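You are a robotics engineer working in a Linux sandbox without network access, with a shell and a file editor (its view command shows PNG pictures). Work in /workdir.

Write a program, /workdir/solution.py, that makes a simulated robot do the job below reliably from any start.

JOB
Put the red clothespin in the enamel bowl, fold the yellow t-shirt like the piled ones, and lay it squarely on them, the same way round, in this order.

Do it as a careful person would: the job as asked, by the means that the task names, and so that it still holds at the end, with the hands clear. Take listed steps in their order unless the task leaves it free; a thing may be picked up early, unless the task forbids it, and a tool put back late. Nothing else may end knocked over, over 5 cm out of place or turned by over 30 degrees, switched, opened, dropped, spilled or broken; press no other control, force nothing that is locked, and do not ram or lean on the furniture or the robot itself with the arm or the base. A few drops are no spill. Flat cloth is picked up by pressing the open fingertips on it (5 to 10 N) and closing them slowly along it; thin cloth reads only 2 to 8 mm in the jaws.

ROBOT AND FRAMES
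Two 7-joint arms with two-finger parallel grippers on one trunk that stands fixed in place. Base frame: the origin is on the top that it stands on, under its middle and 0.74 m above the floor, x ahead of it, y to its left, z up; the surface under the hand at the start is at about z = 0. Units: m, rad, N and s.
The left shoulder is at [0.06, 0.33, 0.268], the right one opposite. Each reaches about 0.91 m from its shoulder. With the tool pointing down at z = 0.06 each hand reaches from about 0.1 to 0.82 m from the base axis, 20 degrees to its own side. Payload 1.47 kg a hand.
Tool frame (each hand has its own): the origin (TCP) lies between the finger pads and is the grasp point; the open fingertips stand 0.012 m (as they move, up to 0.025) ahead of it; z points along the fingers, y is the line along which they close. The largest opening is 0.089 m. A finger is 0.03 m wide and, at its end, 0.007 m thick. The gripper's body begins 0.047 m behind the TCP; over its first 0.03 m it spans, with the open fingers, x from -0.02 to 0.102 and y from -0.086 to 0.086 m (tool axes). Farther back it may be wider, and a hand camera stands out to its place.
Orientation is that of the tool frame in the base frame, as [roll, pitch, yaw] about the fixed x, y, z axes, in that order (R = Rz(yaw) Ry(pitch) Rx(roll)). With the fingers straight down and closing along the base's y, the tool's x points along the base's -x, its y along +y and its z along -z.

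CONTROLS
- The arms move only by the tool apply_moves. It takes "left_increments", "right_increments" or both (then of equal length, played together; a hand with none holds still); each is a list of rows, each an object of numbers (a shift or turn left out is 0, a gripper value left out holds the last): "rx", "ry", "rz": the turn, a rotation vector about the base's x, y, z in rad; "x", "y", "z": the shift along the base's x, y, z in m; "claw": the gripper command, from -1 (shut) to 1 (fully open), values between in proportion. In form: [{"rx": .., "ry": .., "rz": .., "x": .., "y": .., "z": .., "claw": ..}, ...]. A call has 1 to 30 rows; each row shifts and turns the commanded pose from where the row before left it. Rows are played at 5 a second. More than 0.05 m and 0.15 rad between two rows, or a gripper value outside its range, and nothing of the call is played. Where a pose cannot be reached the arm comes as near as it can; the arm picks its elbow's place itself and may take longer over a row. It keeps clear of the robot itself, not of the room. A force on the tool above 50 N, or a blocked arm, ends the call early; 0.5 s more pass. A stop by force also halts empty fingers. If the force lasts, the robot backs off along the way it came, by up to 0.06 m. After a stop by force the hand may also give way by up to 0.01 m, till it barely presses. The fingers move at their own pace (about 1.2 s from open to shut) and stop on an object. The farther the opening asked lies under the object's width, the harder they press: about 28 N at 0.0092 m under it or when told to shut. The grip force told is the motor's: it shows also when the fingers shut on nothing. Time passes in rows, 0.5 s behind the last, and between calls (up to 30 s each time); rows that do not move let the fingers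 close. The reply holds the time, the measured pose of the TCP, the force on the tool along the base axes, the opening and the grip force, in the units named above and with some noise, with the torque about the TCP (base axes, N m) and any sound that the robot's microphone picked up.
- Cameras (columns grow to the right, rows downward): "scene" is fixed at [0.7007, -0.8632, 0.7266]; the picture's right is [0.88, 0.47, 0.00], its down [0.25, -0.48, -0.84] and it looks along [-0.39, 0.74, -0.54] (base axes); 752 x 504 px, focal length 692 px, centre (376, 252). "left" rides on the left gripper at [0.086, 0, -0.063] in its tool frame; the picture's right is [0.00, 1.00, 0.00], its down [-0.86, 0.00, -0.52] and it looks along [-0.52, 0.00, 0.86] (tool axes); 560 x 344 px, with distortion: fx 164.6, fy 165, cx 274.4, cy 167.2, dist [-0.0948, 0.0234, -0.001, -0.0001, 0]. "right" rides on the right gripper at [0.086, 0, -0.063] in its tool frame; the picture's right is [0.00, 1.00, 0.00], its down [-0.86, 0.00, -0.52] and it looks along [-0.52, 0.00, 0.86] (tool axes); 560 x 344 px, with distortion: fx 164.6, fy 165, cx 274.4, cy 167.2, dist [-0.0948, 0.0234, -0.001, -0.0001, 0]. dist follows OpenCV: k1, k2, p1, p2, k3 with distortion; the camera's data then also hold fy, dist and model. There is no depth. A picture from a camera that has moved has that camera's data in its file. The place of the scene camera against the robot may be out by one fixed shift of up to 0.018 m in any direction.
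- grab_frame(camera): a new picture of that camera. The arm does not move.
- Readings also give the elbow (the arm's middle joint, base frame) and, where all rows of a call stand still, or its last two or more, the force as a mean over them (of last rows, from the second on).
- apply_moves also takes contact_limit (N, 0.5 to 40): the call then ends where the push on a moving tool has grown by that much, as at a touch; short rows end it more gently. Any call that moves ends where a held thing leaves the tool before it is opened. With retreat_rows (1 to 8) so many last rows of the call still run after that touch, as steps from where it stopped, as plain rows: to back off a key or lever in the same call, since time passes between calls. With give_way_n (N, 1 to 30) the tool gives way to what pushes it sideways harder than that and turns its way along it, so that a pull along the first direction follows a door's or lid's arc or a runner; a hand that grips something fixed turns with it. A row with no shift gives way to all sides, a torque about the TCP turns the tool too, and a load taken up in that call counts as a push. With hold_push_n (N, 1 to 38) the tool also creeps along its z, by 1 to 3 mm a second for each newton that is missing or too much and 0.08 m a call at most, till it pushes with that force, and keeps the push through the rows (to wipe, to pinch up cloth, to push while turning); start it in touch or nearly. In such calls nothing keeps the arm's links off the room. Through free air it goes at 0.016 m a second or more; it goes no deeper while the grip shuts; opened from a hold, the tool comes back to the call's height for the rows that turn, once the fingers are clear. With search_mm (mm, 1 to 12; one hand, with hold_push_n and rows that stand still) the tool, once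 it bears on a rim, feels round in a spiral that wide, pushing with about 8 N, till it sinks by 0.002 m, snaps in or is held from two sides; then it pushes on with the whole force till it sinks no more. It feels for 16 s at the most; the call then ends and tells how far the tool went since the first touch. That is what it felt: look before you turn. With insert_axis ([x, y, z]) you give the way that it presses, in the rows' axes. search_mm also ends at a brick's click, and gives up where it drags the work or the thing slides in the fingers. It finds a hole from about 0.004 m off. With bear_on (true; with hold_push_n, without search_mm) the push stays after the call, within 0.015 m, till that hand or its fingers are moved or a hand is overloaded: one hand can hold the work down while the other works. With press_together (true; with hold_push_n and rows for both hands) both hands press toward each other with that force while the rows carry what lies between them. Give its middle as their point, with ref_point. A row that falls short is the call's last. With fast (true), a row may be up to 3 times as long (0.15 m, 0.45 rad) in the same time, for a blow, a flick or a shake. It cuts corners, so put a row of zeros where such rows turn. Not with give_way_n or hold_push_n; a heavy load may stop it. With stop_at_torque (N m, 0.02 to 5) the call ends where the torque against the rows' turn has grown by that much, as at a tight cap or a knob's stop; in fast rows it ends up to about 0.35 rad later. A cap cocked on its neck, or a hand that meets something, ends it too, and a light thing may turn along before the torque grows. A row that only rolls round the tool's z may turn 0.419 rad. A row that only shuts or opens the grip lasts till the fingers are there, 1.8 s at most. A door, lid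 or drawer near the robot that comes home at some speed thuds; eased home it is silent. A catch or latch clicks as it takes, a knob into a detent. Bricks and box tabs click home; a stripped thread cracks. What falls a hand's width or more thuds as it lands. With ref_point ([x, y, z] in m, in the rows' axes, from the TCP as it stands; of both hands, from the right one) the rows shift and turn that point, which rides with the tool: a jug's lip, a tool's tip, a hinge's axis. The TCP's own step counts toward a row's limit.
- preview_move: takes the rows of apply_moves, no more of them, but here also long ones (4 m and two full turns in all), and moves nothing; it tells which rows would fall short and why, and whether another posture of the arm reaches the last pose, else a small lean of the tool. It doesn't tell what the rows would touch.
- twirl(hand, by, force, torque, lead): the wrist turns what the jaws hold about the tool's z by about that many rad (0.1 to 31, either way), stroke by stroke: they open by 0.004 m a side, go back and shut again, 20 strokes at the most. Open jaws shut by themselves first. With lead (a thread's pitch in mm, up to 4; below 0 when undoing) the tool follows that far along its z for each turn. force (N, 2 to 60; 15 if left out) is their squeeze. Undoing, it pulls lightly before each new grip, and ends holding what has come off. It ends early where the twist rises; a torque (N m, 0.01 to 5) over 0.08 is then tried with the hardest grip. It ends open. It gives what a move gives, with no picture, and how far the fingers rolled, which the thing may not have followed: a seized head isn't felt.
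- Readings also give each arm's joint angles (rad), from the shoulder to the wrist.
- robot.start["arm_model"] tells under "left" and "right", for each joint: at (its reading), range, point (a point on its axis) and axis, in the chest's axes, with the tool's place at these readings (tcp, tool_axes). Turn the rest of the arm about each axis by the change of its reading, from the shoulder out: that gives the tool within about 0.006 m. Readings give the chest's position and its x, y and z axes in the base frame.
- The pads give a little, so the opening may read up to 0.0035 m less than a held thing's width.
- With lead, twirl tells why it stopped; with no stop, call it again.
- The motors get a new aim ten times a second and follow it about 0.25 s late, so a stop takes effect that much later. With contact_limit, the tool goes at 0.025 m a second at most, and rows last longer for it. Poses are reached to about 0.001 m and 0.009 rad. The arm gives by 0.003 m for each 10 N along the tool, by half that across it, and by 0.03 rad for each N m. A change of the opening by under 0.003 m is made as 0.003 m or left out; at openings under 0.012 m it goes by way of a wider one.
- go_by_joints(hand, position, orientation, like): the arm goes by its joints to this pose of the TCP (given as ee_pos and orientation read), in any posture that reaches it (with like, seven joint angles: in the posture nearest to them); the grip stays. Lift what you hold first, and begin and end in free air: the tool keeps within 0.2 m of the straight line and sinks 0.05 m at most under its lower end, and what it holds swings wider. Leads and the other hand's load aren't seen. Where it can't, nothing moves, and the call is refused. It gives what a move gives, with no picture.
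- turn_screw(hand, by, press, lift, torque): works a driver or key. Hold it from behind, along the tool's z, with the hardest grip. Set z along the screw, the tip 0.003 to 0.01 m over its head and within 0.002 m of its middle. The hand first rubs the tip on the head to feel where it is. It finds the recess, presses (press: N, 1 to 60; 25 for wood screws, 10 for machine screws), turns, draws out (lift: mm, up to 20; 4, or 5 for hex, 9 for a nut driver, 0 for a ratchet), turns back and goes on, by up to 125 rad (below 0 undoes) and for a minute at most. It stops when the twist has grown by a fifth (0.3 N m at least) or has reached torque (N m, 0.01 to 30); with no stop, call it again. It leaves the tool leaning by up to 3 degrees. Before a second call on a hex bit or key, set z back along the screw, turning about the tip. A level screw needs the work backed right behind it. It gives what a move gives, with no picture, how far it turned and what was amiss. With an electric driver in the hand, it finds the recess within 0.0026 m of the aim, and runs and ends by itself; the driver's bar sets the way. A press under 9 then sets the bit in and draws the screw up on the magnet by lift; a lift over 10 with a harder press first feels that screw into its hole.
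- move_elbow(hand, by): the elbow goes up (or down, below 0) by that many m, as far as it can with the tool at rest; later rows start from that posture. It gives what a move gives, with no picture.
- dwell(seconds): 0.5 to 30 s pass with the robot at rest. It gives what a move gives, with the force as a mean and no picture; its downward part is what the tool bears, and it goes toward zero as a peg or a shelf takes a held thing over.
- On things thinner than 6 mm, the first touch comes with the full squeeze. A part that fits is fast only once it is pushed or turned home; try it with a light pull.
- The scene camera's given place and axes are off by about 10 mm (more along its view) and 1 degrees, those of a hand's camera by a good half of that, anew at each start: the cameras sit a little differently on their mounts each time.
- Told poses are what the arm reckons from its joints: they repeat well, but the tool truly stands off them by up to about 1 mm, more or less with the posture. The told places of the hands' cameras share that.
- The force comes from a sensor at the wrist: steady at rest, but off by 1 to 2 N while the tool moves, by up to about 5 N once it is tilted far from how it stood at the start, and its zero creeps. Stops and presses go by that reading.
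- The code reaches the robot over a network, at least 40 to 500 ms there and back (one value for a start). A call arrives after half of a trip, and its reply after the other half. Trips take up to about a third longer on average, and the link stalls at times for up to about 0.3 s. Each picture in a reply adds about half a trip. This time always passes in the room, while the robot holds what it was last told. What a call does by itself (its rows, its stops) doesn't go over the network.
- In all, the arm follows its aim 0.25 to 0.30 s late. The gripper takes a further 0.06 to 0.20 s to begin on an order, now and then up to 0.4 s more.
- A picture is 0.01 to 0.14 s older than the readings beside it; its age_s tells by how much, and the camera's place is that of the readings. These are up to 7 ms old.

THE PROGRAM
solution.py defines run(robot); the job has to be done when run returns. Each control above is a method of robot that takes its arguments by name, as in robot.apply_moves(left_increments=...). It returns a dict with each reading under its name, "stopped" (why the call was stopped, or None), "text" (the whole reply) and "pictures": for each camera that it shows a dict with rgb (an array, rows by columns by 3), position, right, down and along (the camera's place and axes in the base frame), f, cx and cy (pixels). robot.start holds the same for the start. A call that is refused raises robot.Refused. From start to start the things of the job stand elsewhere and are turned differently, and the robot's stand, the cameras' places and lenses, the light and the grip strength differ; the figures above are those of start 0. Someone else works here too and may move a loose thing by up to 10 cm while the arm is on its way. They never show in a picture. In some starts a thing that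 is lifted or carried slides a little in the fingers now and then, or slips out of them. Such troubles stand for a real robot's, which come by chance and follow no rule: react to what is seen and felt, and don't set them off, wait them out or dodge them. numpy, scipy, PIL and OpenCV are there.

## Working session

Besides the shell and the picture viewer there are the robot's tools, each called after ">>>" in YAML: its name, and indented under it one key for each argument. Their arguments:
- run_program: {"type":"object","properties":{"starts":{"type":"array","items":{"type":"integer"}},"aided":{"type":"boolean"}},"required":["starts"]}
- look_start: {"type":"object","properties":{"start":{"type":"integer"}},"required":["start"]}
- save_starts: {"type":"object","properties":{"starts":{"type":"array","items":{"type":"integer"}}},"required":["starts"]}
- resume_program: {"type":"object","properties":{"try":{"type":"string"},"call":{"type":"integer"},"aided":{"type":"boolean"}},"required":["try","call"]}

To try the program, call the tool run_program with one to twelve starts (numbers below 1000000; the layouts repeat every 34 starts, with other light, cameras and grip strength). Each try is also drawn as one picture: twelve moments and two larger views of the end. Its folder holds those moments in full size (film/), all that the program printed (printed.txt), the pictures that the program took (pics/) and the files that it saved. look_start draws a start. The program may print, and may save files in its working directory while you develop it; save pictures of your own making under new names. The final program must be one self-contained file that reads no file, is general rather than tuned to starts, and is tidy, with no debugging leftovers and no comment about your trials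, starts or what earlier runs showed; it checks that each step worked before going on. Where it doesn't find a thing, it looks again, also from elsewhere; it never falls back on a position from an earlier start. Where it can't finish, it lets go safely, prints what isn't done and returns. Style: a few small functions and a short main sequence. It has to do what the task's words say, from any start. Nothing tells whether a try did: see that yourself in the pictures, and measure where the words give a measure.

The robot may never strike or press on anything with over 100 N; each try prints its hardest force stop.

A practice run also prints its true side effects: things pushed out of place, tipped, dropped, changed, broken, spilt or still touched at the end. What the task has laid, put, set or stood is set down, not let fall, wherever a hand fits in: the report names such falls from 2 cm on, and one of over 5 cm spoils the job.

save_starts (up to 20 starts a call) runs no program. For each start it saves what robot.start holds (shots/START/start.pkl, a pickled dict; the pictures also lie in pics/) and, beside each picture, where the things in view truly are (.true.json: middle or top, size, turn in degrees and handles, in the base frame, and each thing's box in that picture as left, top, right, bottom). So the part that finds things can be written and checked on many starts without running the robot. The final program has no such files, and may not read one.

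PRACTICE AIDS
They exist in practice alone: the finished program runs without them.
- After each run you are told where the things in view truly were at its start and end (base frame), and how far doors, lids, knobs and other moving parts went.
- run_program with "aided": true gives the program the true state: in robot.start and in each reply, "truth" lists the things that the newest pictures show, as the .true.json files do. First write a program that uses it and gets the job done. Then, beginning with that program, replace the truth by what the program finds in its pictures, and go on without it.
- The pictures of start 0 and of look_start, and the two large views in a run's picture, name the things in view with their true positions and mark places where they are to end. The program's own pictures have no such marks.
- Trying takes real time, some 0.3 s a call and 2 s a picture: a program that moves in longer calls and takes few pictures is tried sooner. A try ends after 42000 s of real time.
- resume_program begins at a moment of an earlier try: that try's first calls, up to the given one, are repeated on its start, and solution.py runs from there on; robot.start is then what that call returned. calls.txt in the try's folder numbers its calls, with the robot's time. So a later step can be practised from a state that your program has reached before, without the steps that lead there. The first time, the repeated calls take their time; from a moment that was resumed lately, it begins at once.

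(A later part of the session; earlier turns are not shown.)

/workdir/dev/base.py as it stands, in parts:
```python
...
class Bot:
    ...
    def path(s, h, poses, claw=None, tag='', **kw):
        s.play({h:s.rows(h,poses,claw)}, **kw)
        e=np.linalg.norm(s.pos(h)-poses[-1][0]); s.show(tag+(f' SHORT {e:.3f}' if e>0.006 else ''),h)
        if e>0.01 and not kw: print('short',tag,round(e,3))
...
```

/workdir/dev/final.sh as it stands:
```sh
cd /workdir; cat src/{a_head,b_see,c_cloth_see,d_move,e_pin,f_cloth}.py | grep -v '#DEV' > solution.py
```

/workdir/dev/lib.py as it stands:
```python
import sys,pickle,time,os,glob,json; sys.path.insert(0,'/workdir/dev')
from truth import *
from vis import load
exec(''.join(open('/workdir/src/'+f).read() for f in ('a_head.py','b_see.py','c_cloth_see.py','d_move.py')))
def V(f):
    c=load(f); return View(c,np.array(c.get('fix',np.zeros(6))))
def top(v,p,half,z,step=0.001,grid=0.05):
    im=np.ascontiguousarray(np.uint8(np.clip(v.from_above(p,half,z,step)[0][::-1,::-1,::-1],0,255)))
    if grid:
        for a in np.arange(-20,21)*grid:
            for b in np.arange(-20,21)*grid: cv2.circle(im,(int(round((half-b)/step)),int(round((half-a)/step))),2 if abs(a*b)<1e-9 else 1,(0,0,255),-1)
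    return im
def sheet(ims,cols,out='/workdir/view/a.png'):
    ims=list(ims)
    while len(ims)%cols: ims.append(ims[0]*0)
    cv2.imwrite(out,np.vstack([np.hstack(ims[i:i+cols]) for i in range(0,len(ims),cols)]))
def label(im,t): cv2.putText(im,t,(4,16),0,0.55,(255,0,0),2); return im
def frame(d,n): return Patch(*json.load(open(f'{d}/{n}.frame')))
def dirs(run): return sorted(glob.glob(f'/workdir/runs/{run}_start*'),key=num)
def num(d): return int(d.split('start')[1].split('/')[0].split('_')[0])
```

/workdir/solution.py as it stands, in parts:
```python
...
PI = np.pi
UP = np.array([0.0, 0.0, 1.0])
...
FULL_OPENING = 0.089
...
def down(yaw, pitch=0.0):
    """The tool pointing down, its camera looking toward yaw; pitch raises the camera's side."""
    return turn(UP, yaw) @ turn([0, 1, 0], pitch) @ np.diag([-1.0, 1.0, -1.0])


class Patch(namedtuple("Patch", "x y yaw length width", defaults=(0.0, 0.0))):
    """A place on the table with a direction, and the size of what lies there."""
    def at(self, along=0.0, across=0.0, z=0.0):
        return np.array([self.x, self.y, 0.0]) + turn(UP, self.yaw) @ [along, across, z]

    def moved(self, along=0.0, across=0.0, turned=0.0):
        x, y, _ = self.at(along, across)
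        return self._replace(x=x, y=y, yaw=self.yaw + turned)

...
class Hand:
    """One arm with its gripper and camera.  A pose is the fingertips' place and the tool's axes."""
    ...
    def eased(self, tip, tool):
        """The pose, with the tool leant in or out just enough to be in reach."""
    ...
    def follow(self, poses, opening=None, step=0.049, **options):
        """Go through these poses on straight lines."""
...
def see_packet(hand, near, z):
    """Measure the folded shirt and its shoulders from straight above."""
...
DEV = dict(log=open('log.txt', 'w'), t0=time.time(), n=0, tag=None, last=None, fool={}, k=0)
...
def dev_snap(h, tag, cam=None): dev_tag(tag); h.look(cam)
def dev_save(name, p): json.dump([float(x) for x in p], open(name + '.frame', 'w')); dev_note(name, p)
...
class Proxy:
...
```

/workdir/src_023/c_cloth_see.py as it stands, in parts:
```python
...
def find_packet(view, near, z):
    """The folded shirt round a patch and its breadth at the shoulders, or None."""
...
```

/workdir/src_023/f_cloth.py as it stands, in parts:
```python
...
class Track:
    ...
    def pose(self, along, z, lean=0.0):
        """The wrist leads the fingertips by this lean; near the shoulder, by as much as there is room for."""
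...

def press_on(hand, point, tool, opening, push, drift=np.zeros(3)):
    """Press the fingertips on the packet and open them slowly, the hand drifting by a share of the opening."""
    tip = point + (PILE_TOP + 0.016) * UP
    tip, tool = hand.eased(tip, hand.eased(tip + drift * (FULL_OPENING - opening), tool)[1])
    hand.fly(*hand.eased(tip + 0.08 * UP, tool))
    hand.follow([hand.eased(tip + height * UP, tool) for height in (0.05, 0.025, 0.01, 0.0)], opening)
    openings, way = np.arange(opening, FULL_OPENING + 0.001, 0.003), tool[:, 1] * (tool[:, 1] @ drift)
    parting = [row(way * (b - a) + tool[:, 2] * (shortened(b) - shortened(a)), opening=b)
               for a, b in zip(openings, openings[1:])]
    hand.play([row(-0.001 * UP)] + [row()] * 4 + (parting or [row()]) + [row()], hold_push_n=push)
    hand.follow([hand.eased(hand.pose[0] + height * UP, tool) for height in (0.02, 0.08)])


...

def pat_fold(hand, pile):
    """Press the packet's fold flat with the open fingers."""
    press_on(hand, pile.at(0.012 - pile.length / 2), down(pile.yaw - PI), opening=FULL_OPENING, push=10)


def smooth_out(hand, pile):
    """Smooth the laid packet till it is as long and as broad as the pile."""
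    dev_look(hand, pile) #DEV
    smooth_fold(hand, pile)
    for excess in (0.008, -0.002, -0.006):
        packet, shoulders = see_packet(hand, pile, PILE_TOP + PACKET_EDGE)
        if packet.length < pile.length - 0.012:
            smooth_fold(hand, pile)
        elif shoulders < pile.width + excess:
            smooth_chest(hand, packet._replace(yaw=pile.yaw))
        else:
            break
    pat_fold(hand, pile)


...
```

>>> resume_program:
  try: "027_start137"
  call: 93

```text
start 137: the program ran to its end; ended at 197 s after 7 calls; force stops 0; side effects: none; picture: runs/028_start137/film.png
truly, at the start (base frame, m): red clothespin middle [0.185, 0.067, 0.008], turned 64.0 degrees; enamel bowl middle [0.482, 0.233, 0.025], turned -23.0 degrees; yellow t-shirt middle [0.414, -0.188, 0.002], its own corners (two of the hem, then the upper outer ends) [[0.183, -0.355, 0.002], [0.182, -0.022, 0.002], [0.529, 0.065, 0.003], [0.529, -0.44, 0.003]], the middle of its top edge [0.617, -0.188, 0.002], 100% lying open; green clothespin middle [0.477, 0.222, 0.012], turned 153.0 degrees; blue clothespin middle [0.487, 0.244, 0.012], turned -15.0 degrees
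truly, at the end (base frame, m): red clothespin middle [0.481, 0.235, 0.028], turned 70.0 degrees; enamel bowl middle [0.482, 0.233, 0.025], turned -23.0 degrees; yellow t-shirt middle [0.255, -0.639, 0.057], its own corners (two of the hem, then the upper outer ends) [[0.306, -0.547, 0.049], [0.33, -0.626, 0.054], [0.277, -0.595, 0.05], [0.304, -0.644, 0.046]], the middle of its top edge [0.357, -0.6, 0.047], 26% lying open; folded blue t-shirt middle [0.264, -0.63, 0.031], turned -58.0 degrees; folded green t-shirt middle [0.276, -0.634, 0.01], turned -60.0 degrees
clock: 192.5
left_ee_pos: [0.2499, 0.2003, 0.4451]
left_orientation: [-3.14, -0.002, -2.167]
left_ft_force: [0.2, -0.3, -0.5]
left_torque: [0.03, 0.04, 0.0]
left_finger_gap: 0.0884
left_grasp_force: 0.0
left_joint angles: [0.602, -0.723, -0.002, 2.014, 0.0, 1.848, -1.567]
left_elbow: [-0.067, 0.418, 0.5228]
right_ee_pos: [0.3211, -0.6016, 0.0679]
right_orientation: [3.136, 0.002, 0.574]
right_ft_force: [0.5, -0.3, 1.3]
right_torque: [-0.05, 0.0, 0.01]
right_finger_gap: 0.0867
right_grasp_force: 0.0
right_joint angles: [-0.763, -0.009, -0.042, 2.583, -0.005, 0.562, -1.374]
right_elbow: [0.0939,
e0 -2 -3 208 181 174 0 zNone |
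```

```bash
cd /workdir && cp final_023.py solution.py; d=$(ls -d runs/*_start137 | tail -1); echo $d; cut -c1-220 $d/log.txt; python3 - $d <<'EOF'
import cv2,numpy as np,sys
d=sys.argv[1]+'/'
r=lambda f:cv2.resize(cv2.imread(d+f+'.png')[30:330,100:460],(720,600),interpolation=cv2.INTER_CUBIC)
s=lambda f:cv2.resize(cv2.imread(d+f+'.png'),(896,600))
cv2.imwrite('/workdir/view/a.png',np.vstack([np.hstack([r('a0'),s('c0')]),np.hstack([r('a1'),s('c1')])]))
EOF
```

```text
runs/028_start137
pile P(0.261 -0.633 0.559 0.210 0.178)
[192.5 3374] R start tip=[ 0.321 -0.602  0.043] z=[ 0.   -0.01 -1.  ] f=[0.5, -0.3, 1.3] gap=0.0867 g=0.0 q=[-0.8 -0.  -0.   2.6 -0.   0.6 -1.4] 
pic a0 right
pic c0 scene
[194.7 3467] R play 3 {} tip=[ 0.321 -0.601  0.123] z=[ 0. -0. -1.] f=[-0.1, 0.4, -0.2] gap=0.0861 g=0.1 q=[-0.8 -0.2 -0.1  2.5 -0.   0.8 -1.4] 
pic a1 right
pic c1 scene
[197.2 3559] R fly tip=[ 0.233 -0.635  0.235] z=[ 0.52  0.04 -0.85] f=[1.6, 1.1, -0.3] gap=0.0867 g=0.0 q=[-1.3 -0.5 -0.1  2.5  0.6  1.1 -1.7] 
pic p04 right
e0 P(0.261 -0.637 0.559 0.208 0.181)
```

View /workdir/view/a.png

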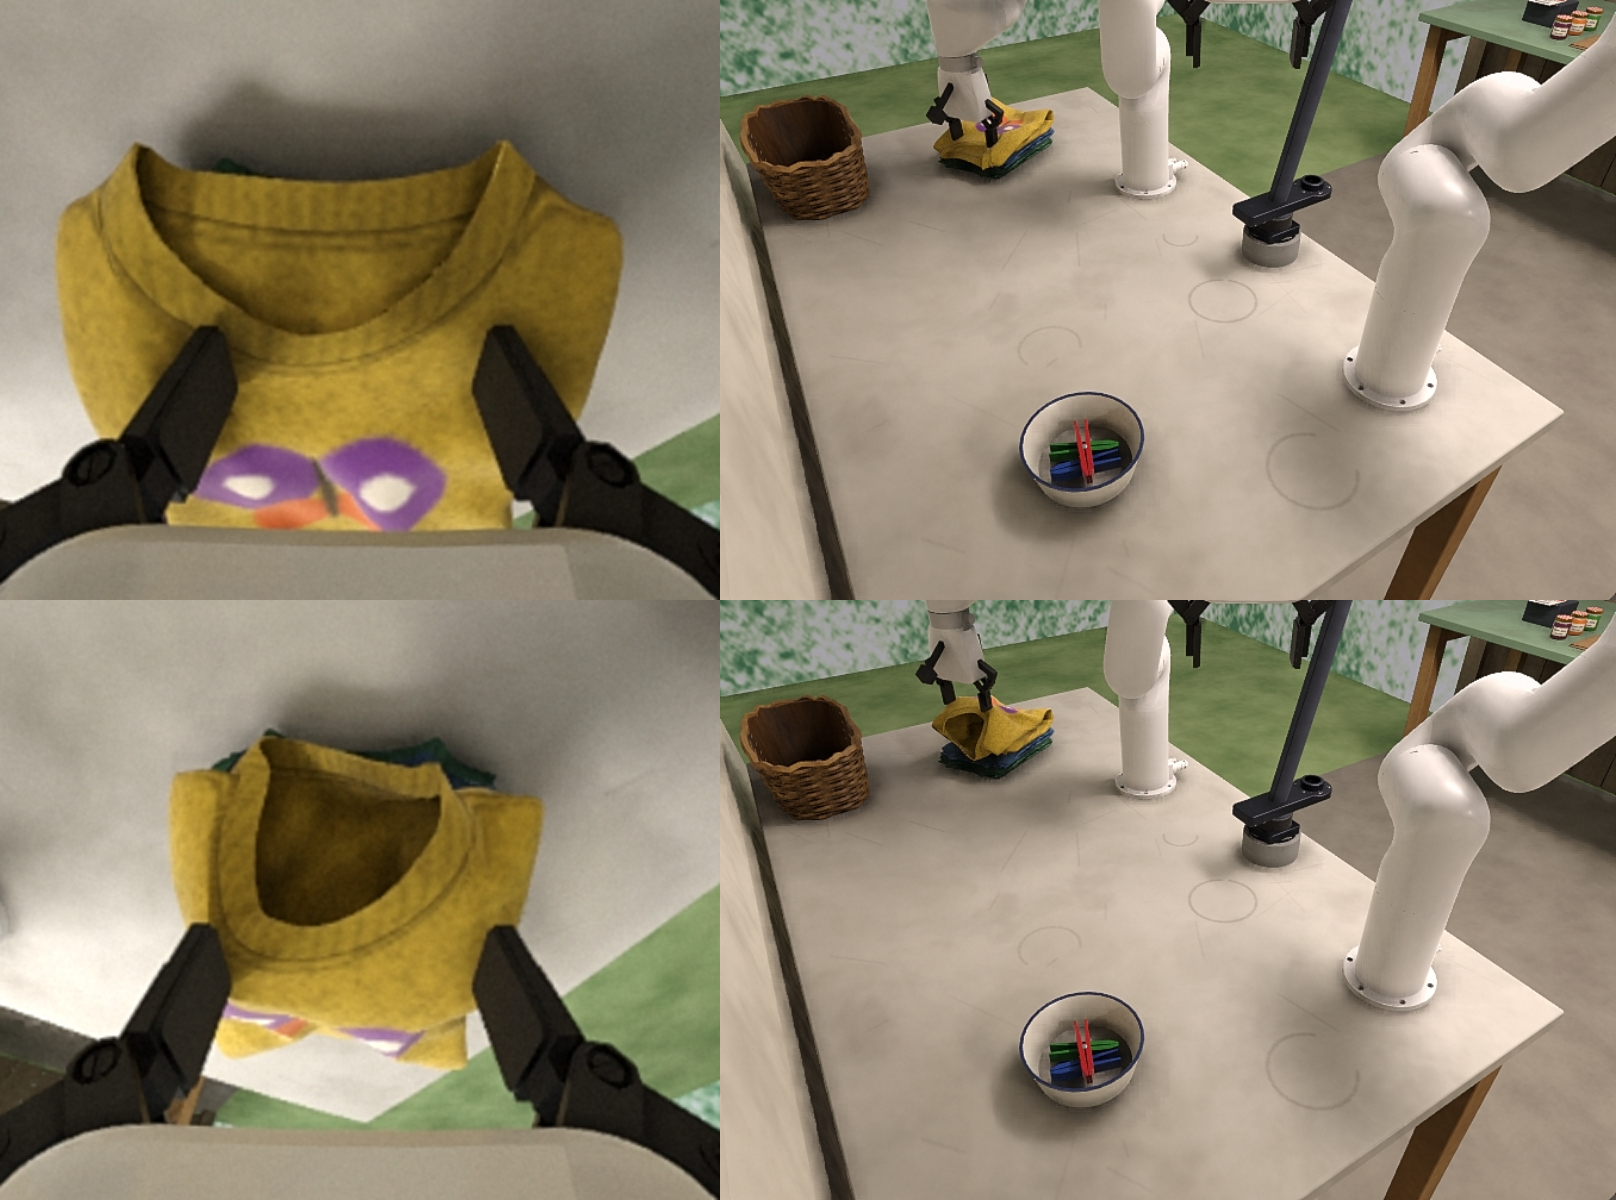

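```bash
cd /workdir; cat > src/r_hem.py <<'EOF'

def run(robot):
    hand = Hand(robot, 'right'); pile = Patch(0.261, -0.633, np.radians(32), 0.21, 0.178); dev_save('pile', pile)
    hand.mount_error = np.array([1, 5, -1, -9, -7, -4]) / 1000
    tip, tool = hand.pose
    hand.follow([(tip + h * UP, tool) for h in (0.008, 0.014, 0.02, 0.03, 0.08)], 0.075)
    dev_snap(hand, 'a1'); dev_snap(hand, 'c1', 'scene')
    see_packet(hand, pile, 0.054)
EOF
cat src/{a_head,b_see,c_cloth_see,d_move,e_pin,f_cloth,y_dev,v_var,r_hem}.py > solution.py
cat > dev/v137.py <<'EOF'
import cv2,numpy as np,sys,glob
d=sorted(glob.glob('/workdir/runs/*_start137'))[-1]+'/'; print(d); print(open(d+'log.txt').read()[:900])
r=lambda f:cv2.resize(cv2.imread(d+f+'.png')[30:330,100:460],(480,400),interpolation=cv2.INTER_CUBIC)
s=lambda f:cv2.resize(cv2.imread(d+f+'.png')[20:180,150:330],(450,400),interpolation=cv2.INTER_CUBIC)
cv2.imwrite('/workdir/view/a.png',np.hstack([r('a1'),s('c1'),r('final')]))
EOF
```

```text
(no output)
```

>>> resume_program:
  try: "027_start137"
  call: 93

```text
start 137: the program ran to its end; ended at 198 s after 6 calls; force stops 0; side effects: none; picture: runs/029_start137/film.png
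truly, at the start (base frame, m): red clothespin middle [0.185, 0.067, 0.008], turned 64.0 degrees; enamel bowl middle [0.482, 0.233, 0.025], turned -23.0 degrees; yellow t-shirt middle [0.414, -0.188, 0.002], its own corners (two of the hem, then the upper outer ends) [[0.183, -0.355, 0.002], [0.182, -0.022, 0.002], [0.529, 0.065, 0.003], [0.529, -0.44, 0.003]], the middle of its top edge [0.617, -0.188, 0.002], 100% lying open; green clothespin middle [0.477, 0.222, 0.012], turned 153.0 degrees; blue clothespin middle [0.487, 0.244, 0.012], turned -15.0 degrees
truly, at the end (base frame, m): red clothespin middle [0.481, 0.235, 0.028], turned 70.0 degrees; enamel bowl middle [0.482, 0.233, 0.025], turned -23.0 degrees; yellow t-shirt middle [0.259, -0.635, 0.056], its own corners (two of the hem, then the upper outer ends) [[0.306, -0.548, 0.049], [0.327, -0.626, 0.052], [0.277, -0.595, 0.051], [0.304, -0.644, 0.046]], the middle of its top edge [0.362, -0.563, 0.041], 29% lying open; folded blue t-shirt middle [0.264, -0.63, 0.031], turned -58.0 degrees; folded green t-shirt middle [0.276, -0.634, 0.01], turned -60.0 degrees
e0 8 -1 221 185 178 0 zNone |
```

```bash
cd /workdir && cp final_023.py solution.py; python3 dev/v137.py
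```

```text
/workdir/runs/029_start137/
pile P(0.261 -0.633 0.559 0.210 0.178)
[194.4 439] R play 6 {} tip=[ 0.321 -0.602  0.123] z=[ 0.   -0.01 -1.  ] f=[0.1, 0.6, 0.2] gap=0.0748 g=0.1 q=[-0.8 -0.2 -0.1  2.5 -0.   0.8 -1.4] 
pic a1 right
pic c1 scene
[196.9 477] R fly tip=[ 0.233 -0.636  0.234] z=[ 0.52  0.05 -0.86] f=[1.3, 1.2, 0.1] gap=0.0748 g=0.0 q=[-1.3 -0.5 -0.1  2.5  0.6  1.2 -1.7] 
[198.2 486] R play 1 {} tip=[ 0.233 -0.635  0.234] z=[ 0.52  0.05 -0.85] f=[1.5, 1.2, 0.2] gap=0.0887 g=0.1 q=[-1.3 -0.5 -0.1  2.5  0.6  1.1 -1.7] 
pic p02 right
e0 P(0.268 -0.630 0.559 0.221 0.185)
```

View /workdir/view/a.png

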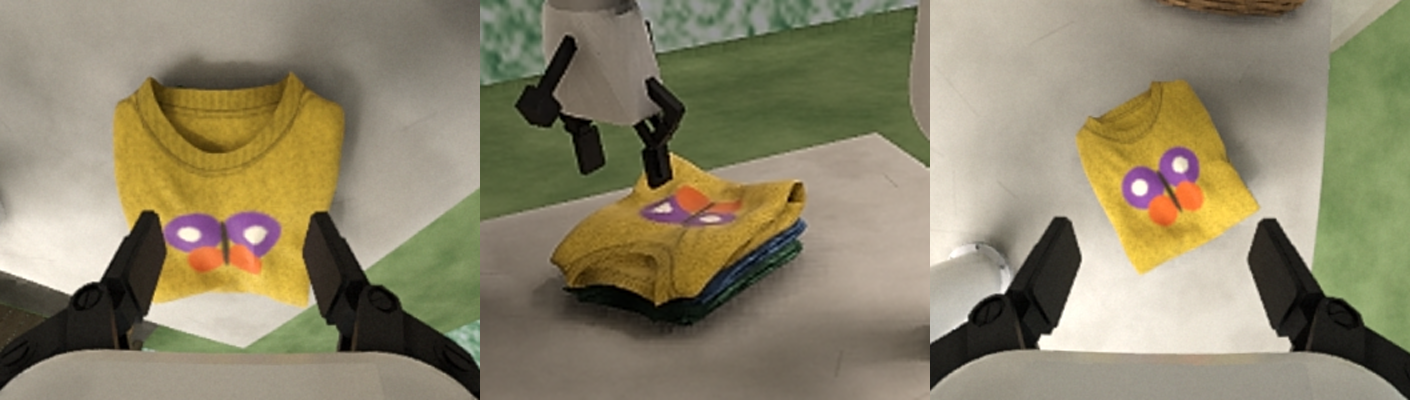

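```bash
cd /workdir && cat > /tmp/t.py <<'EOF'
exec(open('/workdir/dev/lib.py').read())
L=[]
for run in ('018','019','023'):
    for d in dirs(run):
        if not os.path.exists(d+'/e1.png'): continue
        pile=frame(d,'pile'); v=V(d+'/e1.png'); p,sh=find_packet(v,pile,0.054)
        p2,sh2=find_packet(V(d+'/e2.png'),pile,0.054) if os.path.exists(d+'/e2.png') else (p,sh)
        if sh>0.167: L.append((sh,label(top(v,p,0.13,0.054,0.0011,grid=0)[:180],'%d %.0f>%.0f'%(num(d),sh*1000,sh2*1000))))
sheet([x[1] for x in sorted(L,key=lambda x:x[0])],7)
EOF
python3 /tmp/t.py
```

```text
(no output)
```

View /workdir/view/a.png

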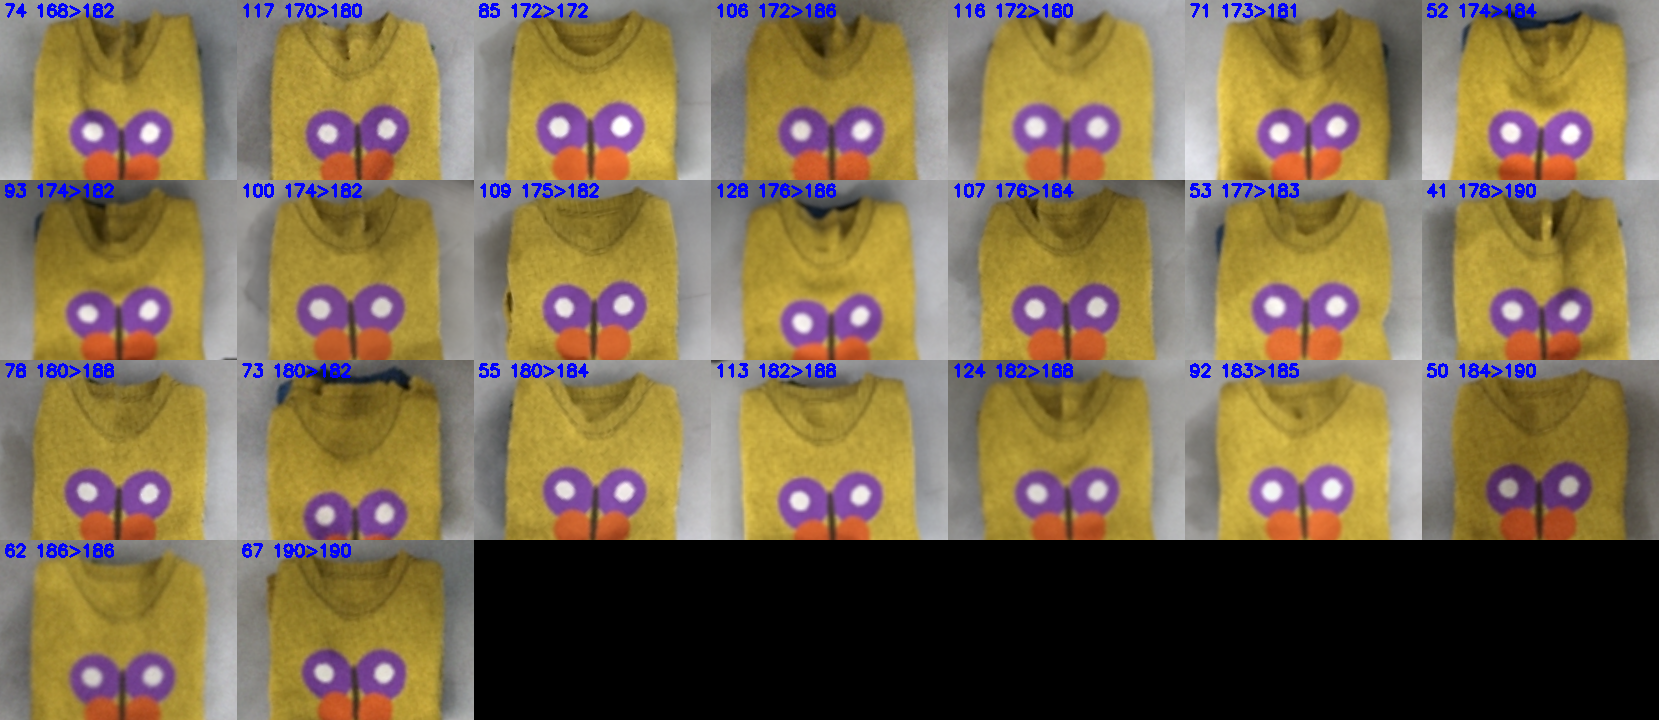

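```bash
cd /workdir && python3 - <<'EOF'
p='src/f_cloth.py'; s=open(p).read()
old="    hand.follow([hand.eased(hand.pose[0] + height * UP, tool) for height in (0.02, 0.08)])\n"
assert old in s
s=s.replace(old,"    lift_off(hand, tool)\n")
s=s.replace('''def press_on(hand,''','''def lift_off(hand, tool):
    """Rise from the packet, easing the fingers together so that no cloth stays stretched over their tips."""
    tip = hand.pose[0]
    hand.follow([hand.eased(tip + 0.012 * UP, tool)])
    hand.follow([hand.eased(tip + height * UP, tool) for height in (0.018, 0.024, 0.03, 0.04, 0.08)], 0.072)


def press_on(hand,''')
s=s.replace("for excess in (0.008, -0.002, -0.006):","for excess in (0.002, -0.004, -0.008):")
open(p,'w').write(s)
EOF
cat > src/r_hem.py <<'EOF'

def run(robot):
    hand = Hand(robot, 'right'); pile = Patch(0.261, -0.633, np.radians(32), 0.21, 0.178); dev_save('pile', pile)
    hand.mount_error = np.array([1, 5, -1, -9, -7, -4]) / 1000
    lift_off(hand, hand.pose[1])
    dev_snap(hand, 'a1')
    see_packet(hand, pile, 0.054)
    pat_fold(hand, pile)
    see_packet(hand, pile, 0.054); dev_snap(hand, 'c1', 'scene')
EOF
cat src/{a_head,b_see,c_cloth_see,d_move,e_pin,f_cloth,y_dev,v_var,r_hem}.py > solution.py
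```

```text
(no output)
```

>>> resume_program:
  try: "027_start137"
  call: 93
  aided: true

```text
start 137: the program ran to its end; ended at 211 s after 15 calls; force stops 0; side effects: none; picture: runs/030_start137/film.png
truly, at the start (base frame, m): red clothespin middle [0.185, 0.067, 0.008], turned 64.0 degrees; enamel bowl middle [0.482, 0.233, 0.025], turned -23.0 degrees; yellow t-shirt middle [0.414, -0.188, 0.002], its own corners (two of the hem, then the upper outer ends) [[0.183, -0.355, 0.002], [0.182, -0.022, 0.002], [0.529, 0.065, 0.003], [0.529, -0.44, 0.003]], the middle of its top edge [0.617, -0.188, 0.002], 100% lying open; green clothespin middle [0.477, 0.222, 0.012], turned 153.0 degrees; blue clothespin middle [0.487, 0.244, 0.012], turned -15.0 degrees
truly, at the end (base frame, m): red clothespin middle [0.481, 0.235, 0.028], turned 70.0 degrees; enamel bowl middle [0.482, 0.233, 0.025], turned -23.0 degrees; yellow t-shirt middle [0.259, -0.635, 0.054], its own corners (two of the hem, then the upper outer ends) [[0.306, -0.548, 0.049], [0.327, -0.626, 0.052], [0.277, -0.595, 0.051], [0.304, -0.644, 0.046]], the middle of its top edge [0.361, -0.563, 0.041], 29% lying open; folded blue t-shirt middle [0.264, -0.63, 0.031], turned -58.0 degrees; folded green t-shirt middle [0.276, -0.634, 0.01], turned -60.0 degrees
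e0 8 -1 221 185 178 0 zNone | e1 7 -1 221 184 178 1 zNone |
```

```bash
cd /workdir && bash dev/final.sh; python3 dev/v137.py
```

```text
/workdir/runs/030_start137/
pile P(0.261 -0.633 0.559 0.210 0.178)
[193.3 239] R play 1 {} tip=[ 0.321 -0.601  0.055] z=[ 0.   -0.01 -1.  ] f=[0.0, 0.1, 0.2] gap=0.0864 g=0.1 q=[-0.8 -0.  -0.   2.6 -0.   0.6 -1.4] 
[195.1 279] R play 5 {} tip=[ 0.321 -0.602  0.123] z=[ 0.   -0.01 -1.  ] f=[0.0, -0.1, -0.1] gap=0.0725 g=0.1 q=[-0.8 -0.2 -0.1  2.5 -0.   0.8 -1.4] 
pic a1 right
[197.2 291] R fly tip=[ 0.233 -0.635  0.234] z=[ 0.52  0.05 -0.85] f=[1.8, 1.2, -0.1] gap=0.0725 g=0.1 q=[-1.4 -0.5 -0.1  2.5  0.6  1.2 -1.7] 
[198.5 297] R play 1 {} tip=[ 0.233 -0.635  0.234] z=[ 0.52  0.05 -0.85] f=[1.4, 1.1, -0.5] gap=0.0884 g=0.1 q=[-1.4 -0.5 -0.1  2.5  0.6  1.2 -1.7] 
pic p01 right
e0 P(0.268 -0.630 0.559 0.221 0.185)
[200.8 307] R fly tip=[ 0.182 -0.682  0.138] z=[-0.  0. -1.] f=[-0.2, 0.7, 0.1] gap=0.0884 g=0.1 q=[-1.2 -0.2 -0.   2.5 -0.   0.9 -1.8] 
[202.3 323] R play 4 {} tip=[ 0.182 -0.682  0.058] z=[-0.  0. -1.] f=[
```

View /workdir/view/a.png

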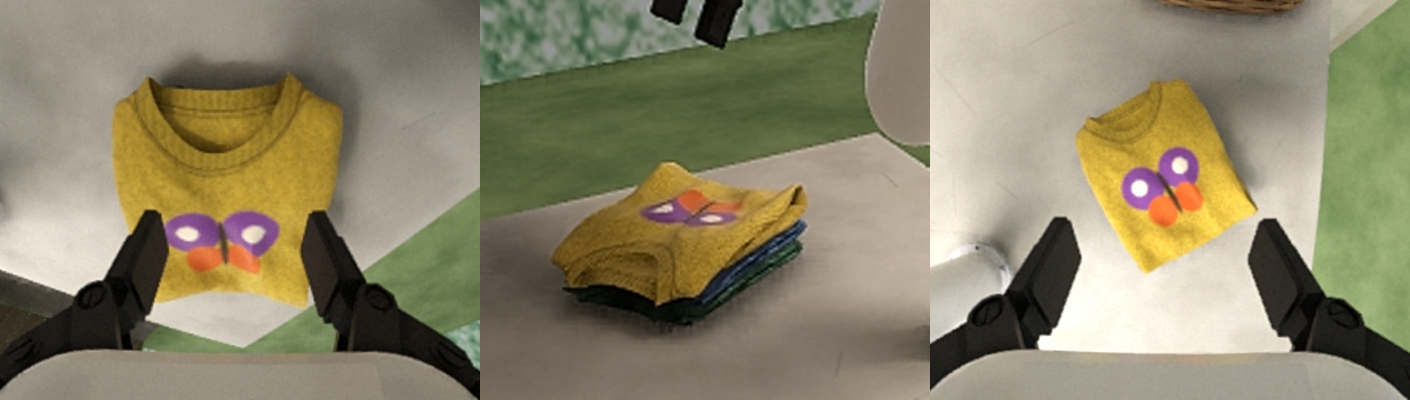

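```bash
cd /workdir && cat > src/r_hem.py <<'EOF'

def run(robot):
    hand = Hand(Proxy(robot), 'right'); pile = Patch(0.261, -0.633, np.radians(32), 0.21, 0.178); dev_save('pile', pile)
    hand.mount_error = np.array([1, 5, -1, -9, -7, -4]) / 1000
    lift_off(hand, hand.pose[1])
    dev_snap(hand, 'a1'); print(DEV.get('top'))
    for i, v in enumerate((0.0, 0.035, -0.035)):
        pat_fold(hand, pile.moved(0, v)); dev_snap(hand, 'c%d' % i, 'scene'); print(v, DEV.get('top'))
    see_packet(hand, pile, 0.054)
EOF
cat src/{a_head,b_see,c_cloth_see,d_move,e_pin,f_cloth,y_dev,v_var,r_hem}.py > solution.py
```

```text
(no output)
```

>>> resume_program:
  try: "027_start137"
  call: 93
  aided: true

```text
start 137: the program ran to its end; ended at 225 s after 24 calls; force stops 0; side effects: none; picture: runs/031_start137/film.png
truly, at the start (base frame, m): red clothespin middle [0.185, 0.067, 0.008], turned 64.0 degrees; enamel bowl middle [0.482, 0.233, 0.025], turned -23.0 degrees; yellow t-shirt middle [0.414, -0.188, 0.002], its own corners (two of the hem, then the upper outer ends) [[0.183, -0.355, 0.002], [0.182, -0.022, 0.002], [0.529, 0.065, 0.003], [0.529, -0.44, 0.003]], the middle of its top edge [0.617, -0.188, 0.002], 100% lying open; green clothespin middle [0.477, 0.222, 0.012], turned 153.0 degrees; blue clothespin middle [0.487, 0.244, 0.012], turned -15.0 degrees
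truly, at the end (base frame, m): red clothespin middle [0.481, 0.235, 0.028], turned 70.0 degrees; enamel bowl middle [0.482, 0.233, 0.025], turned -23.0 degrees; yellow t-shirt middle [0.258, -0.636, 0.054], its own corners (two of the hem, then the upper outer ends) [[0.305, -0.548, 0.049], [0.327, -0.626, 0.052], [0.277, -0.595, 0.051], [0.304, -0.644, 0.046]], the middle of its top edge [0.359, -0.562, 0.042], 29% lying open; folded blue t-shirt middle [0.264, -0.63, 0.031], turned -58.0 degrees; folded green t-shirt middle [0.276, -0.634, 0.01], turned -60.0 degrees
95
0.0 84
0.035 83
-0.035 74
e0 6 -2 223 184 180 3 z74 |
```

```bash
cd /workdir && bash dev/final.sh; python3 - <<'EOF'
import cv2,numpy as np,sys,glob
d=sorted(glob.glob('/workdir/runs/*_start137'))[-1]+'/'; print(d)
s=lambda f:cv2.resize(cv2.imread(d+f+'.png')[60:170,160:300],(504,396),interpolation=cv2.INTER_CUBIC)
cv2.imwrite('/workdir/view/a.png',np.hstack([s('c0'),s('c1'),s('c2')]))
EOF
grep hold_push runs/031_start137/log.txt | cut -c1-140; grep -h 'truth' runs/031_start137/log.txt | tail -2 | cut -c1-420
```

```text
/workdir/runs/031_start137/
[202.2 349] R play 7 {'hold_push_n': 10} tip=[ 0.181 -0.683  0.037] z=[ 0. -0. -1.] f=[-0.5, 0.7, 7.3] gap=0.0893 g=1.6 q=[-1.2  0.  -0.1  2
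[210.2 495] R play 7 {'hold_push_n': 10} tip=[ 0.164 -0.653  0.033] z=[-0.  0. -1.] f=[-0.6, 2.7, 9.7] gap=0.0893 g=0.7 q=[-1.1 -0.1 -0.1  2
[218.1 641] R play 7 {'hold_push_n': 10} tip=[ 0.201 -0.714  0.035] z=[ 0.   -0.01 -1.  ] f=[0.2, 0.1, 5.9] gap=0.0896 g=1.9 q=[-1.1  0.1 -0
truth {"name": "yellow t-shirt", "centre": [0.258, -0.636, 0.054], "corners": [[0.309, -0.499, 0.044], [0.128, -0.618, 0.054], [0.227, -0.763, 0.056], [0.404, -0.641, 0.046]], "top_z": 0.074, "own_corners": [[0.305, -0.548, 0.049], [0.327, -0.626, 0.052], [0.277, -0.595, 0.051], [0.304, -0.644, 0.046]], "lies_open": 0.29, "neck": [0.359, -0.562, 0.042]}
truth {"name": "folded blue t-shirt", "centre": [0.264, -0.63, 0.031], "size": [0.189, 0.229, 0.021], "yaw": -58.0, "tilt": 0, "foot_top_z": [0.021, 0.042]}
```

View /workdir/view/a.png

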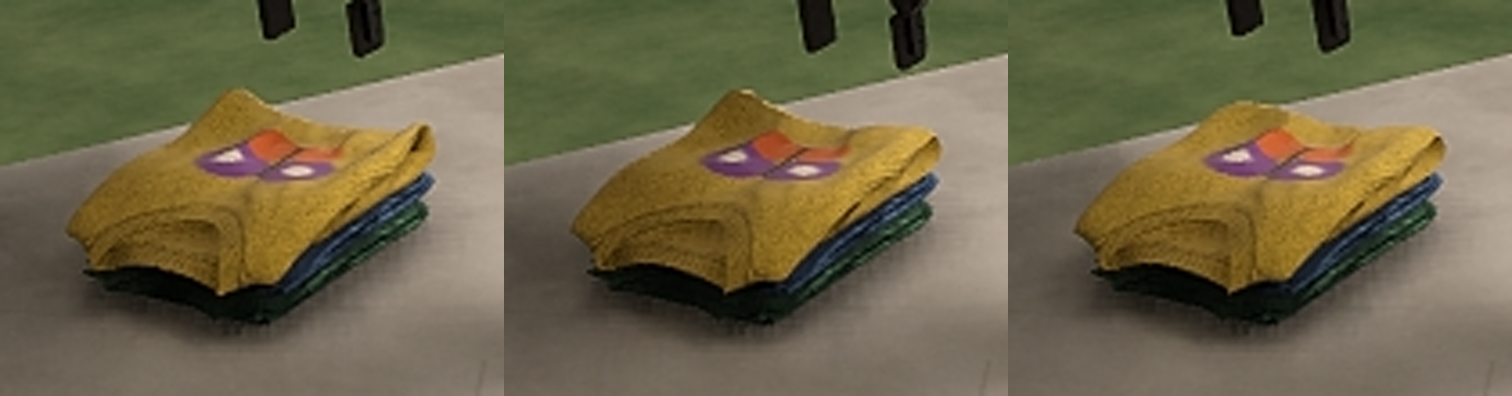

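```bash
cd /workdir && python3 - <<'EOF'
p='src/f_cloth.py'; s=open(p).read()
a=s.index('def pat_fold'); b=s.index('def smooth_out')
s=s[:a]+'''def pat_fold(hand, pile):
    """Press the packet's fold flat with the open fingers, toward each of its corners."""
    for across in (0.033, -0.033):
        press_on(hand, pile.at(0.012 - pile.length / 2, across), down(pile.yaw - PI), opening=FULL_OPENING, push=10)


'''+s[b:]
open(p,'w').write(s)
EOF
bash dev/final.sh; cp solution.py final_031.py; cp -r src src_031; awk 'length>120{print FILENAME": "FNR}' solution.py; grep -cE 'dev_|DEV' solution.py; timeout 500 python3 dev/mock.py 0 2 9 19 21 22 24 2>&1 | grep -vE '^start|clock' | sort | uniq -c
```

```text
0
      7 The t-shirt lies within 0.6 cm of the pile's size and edges.
```

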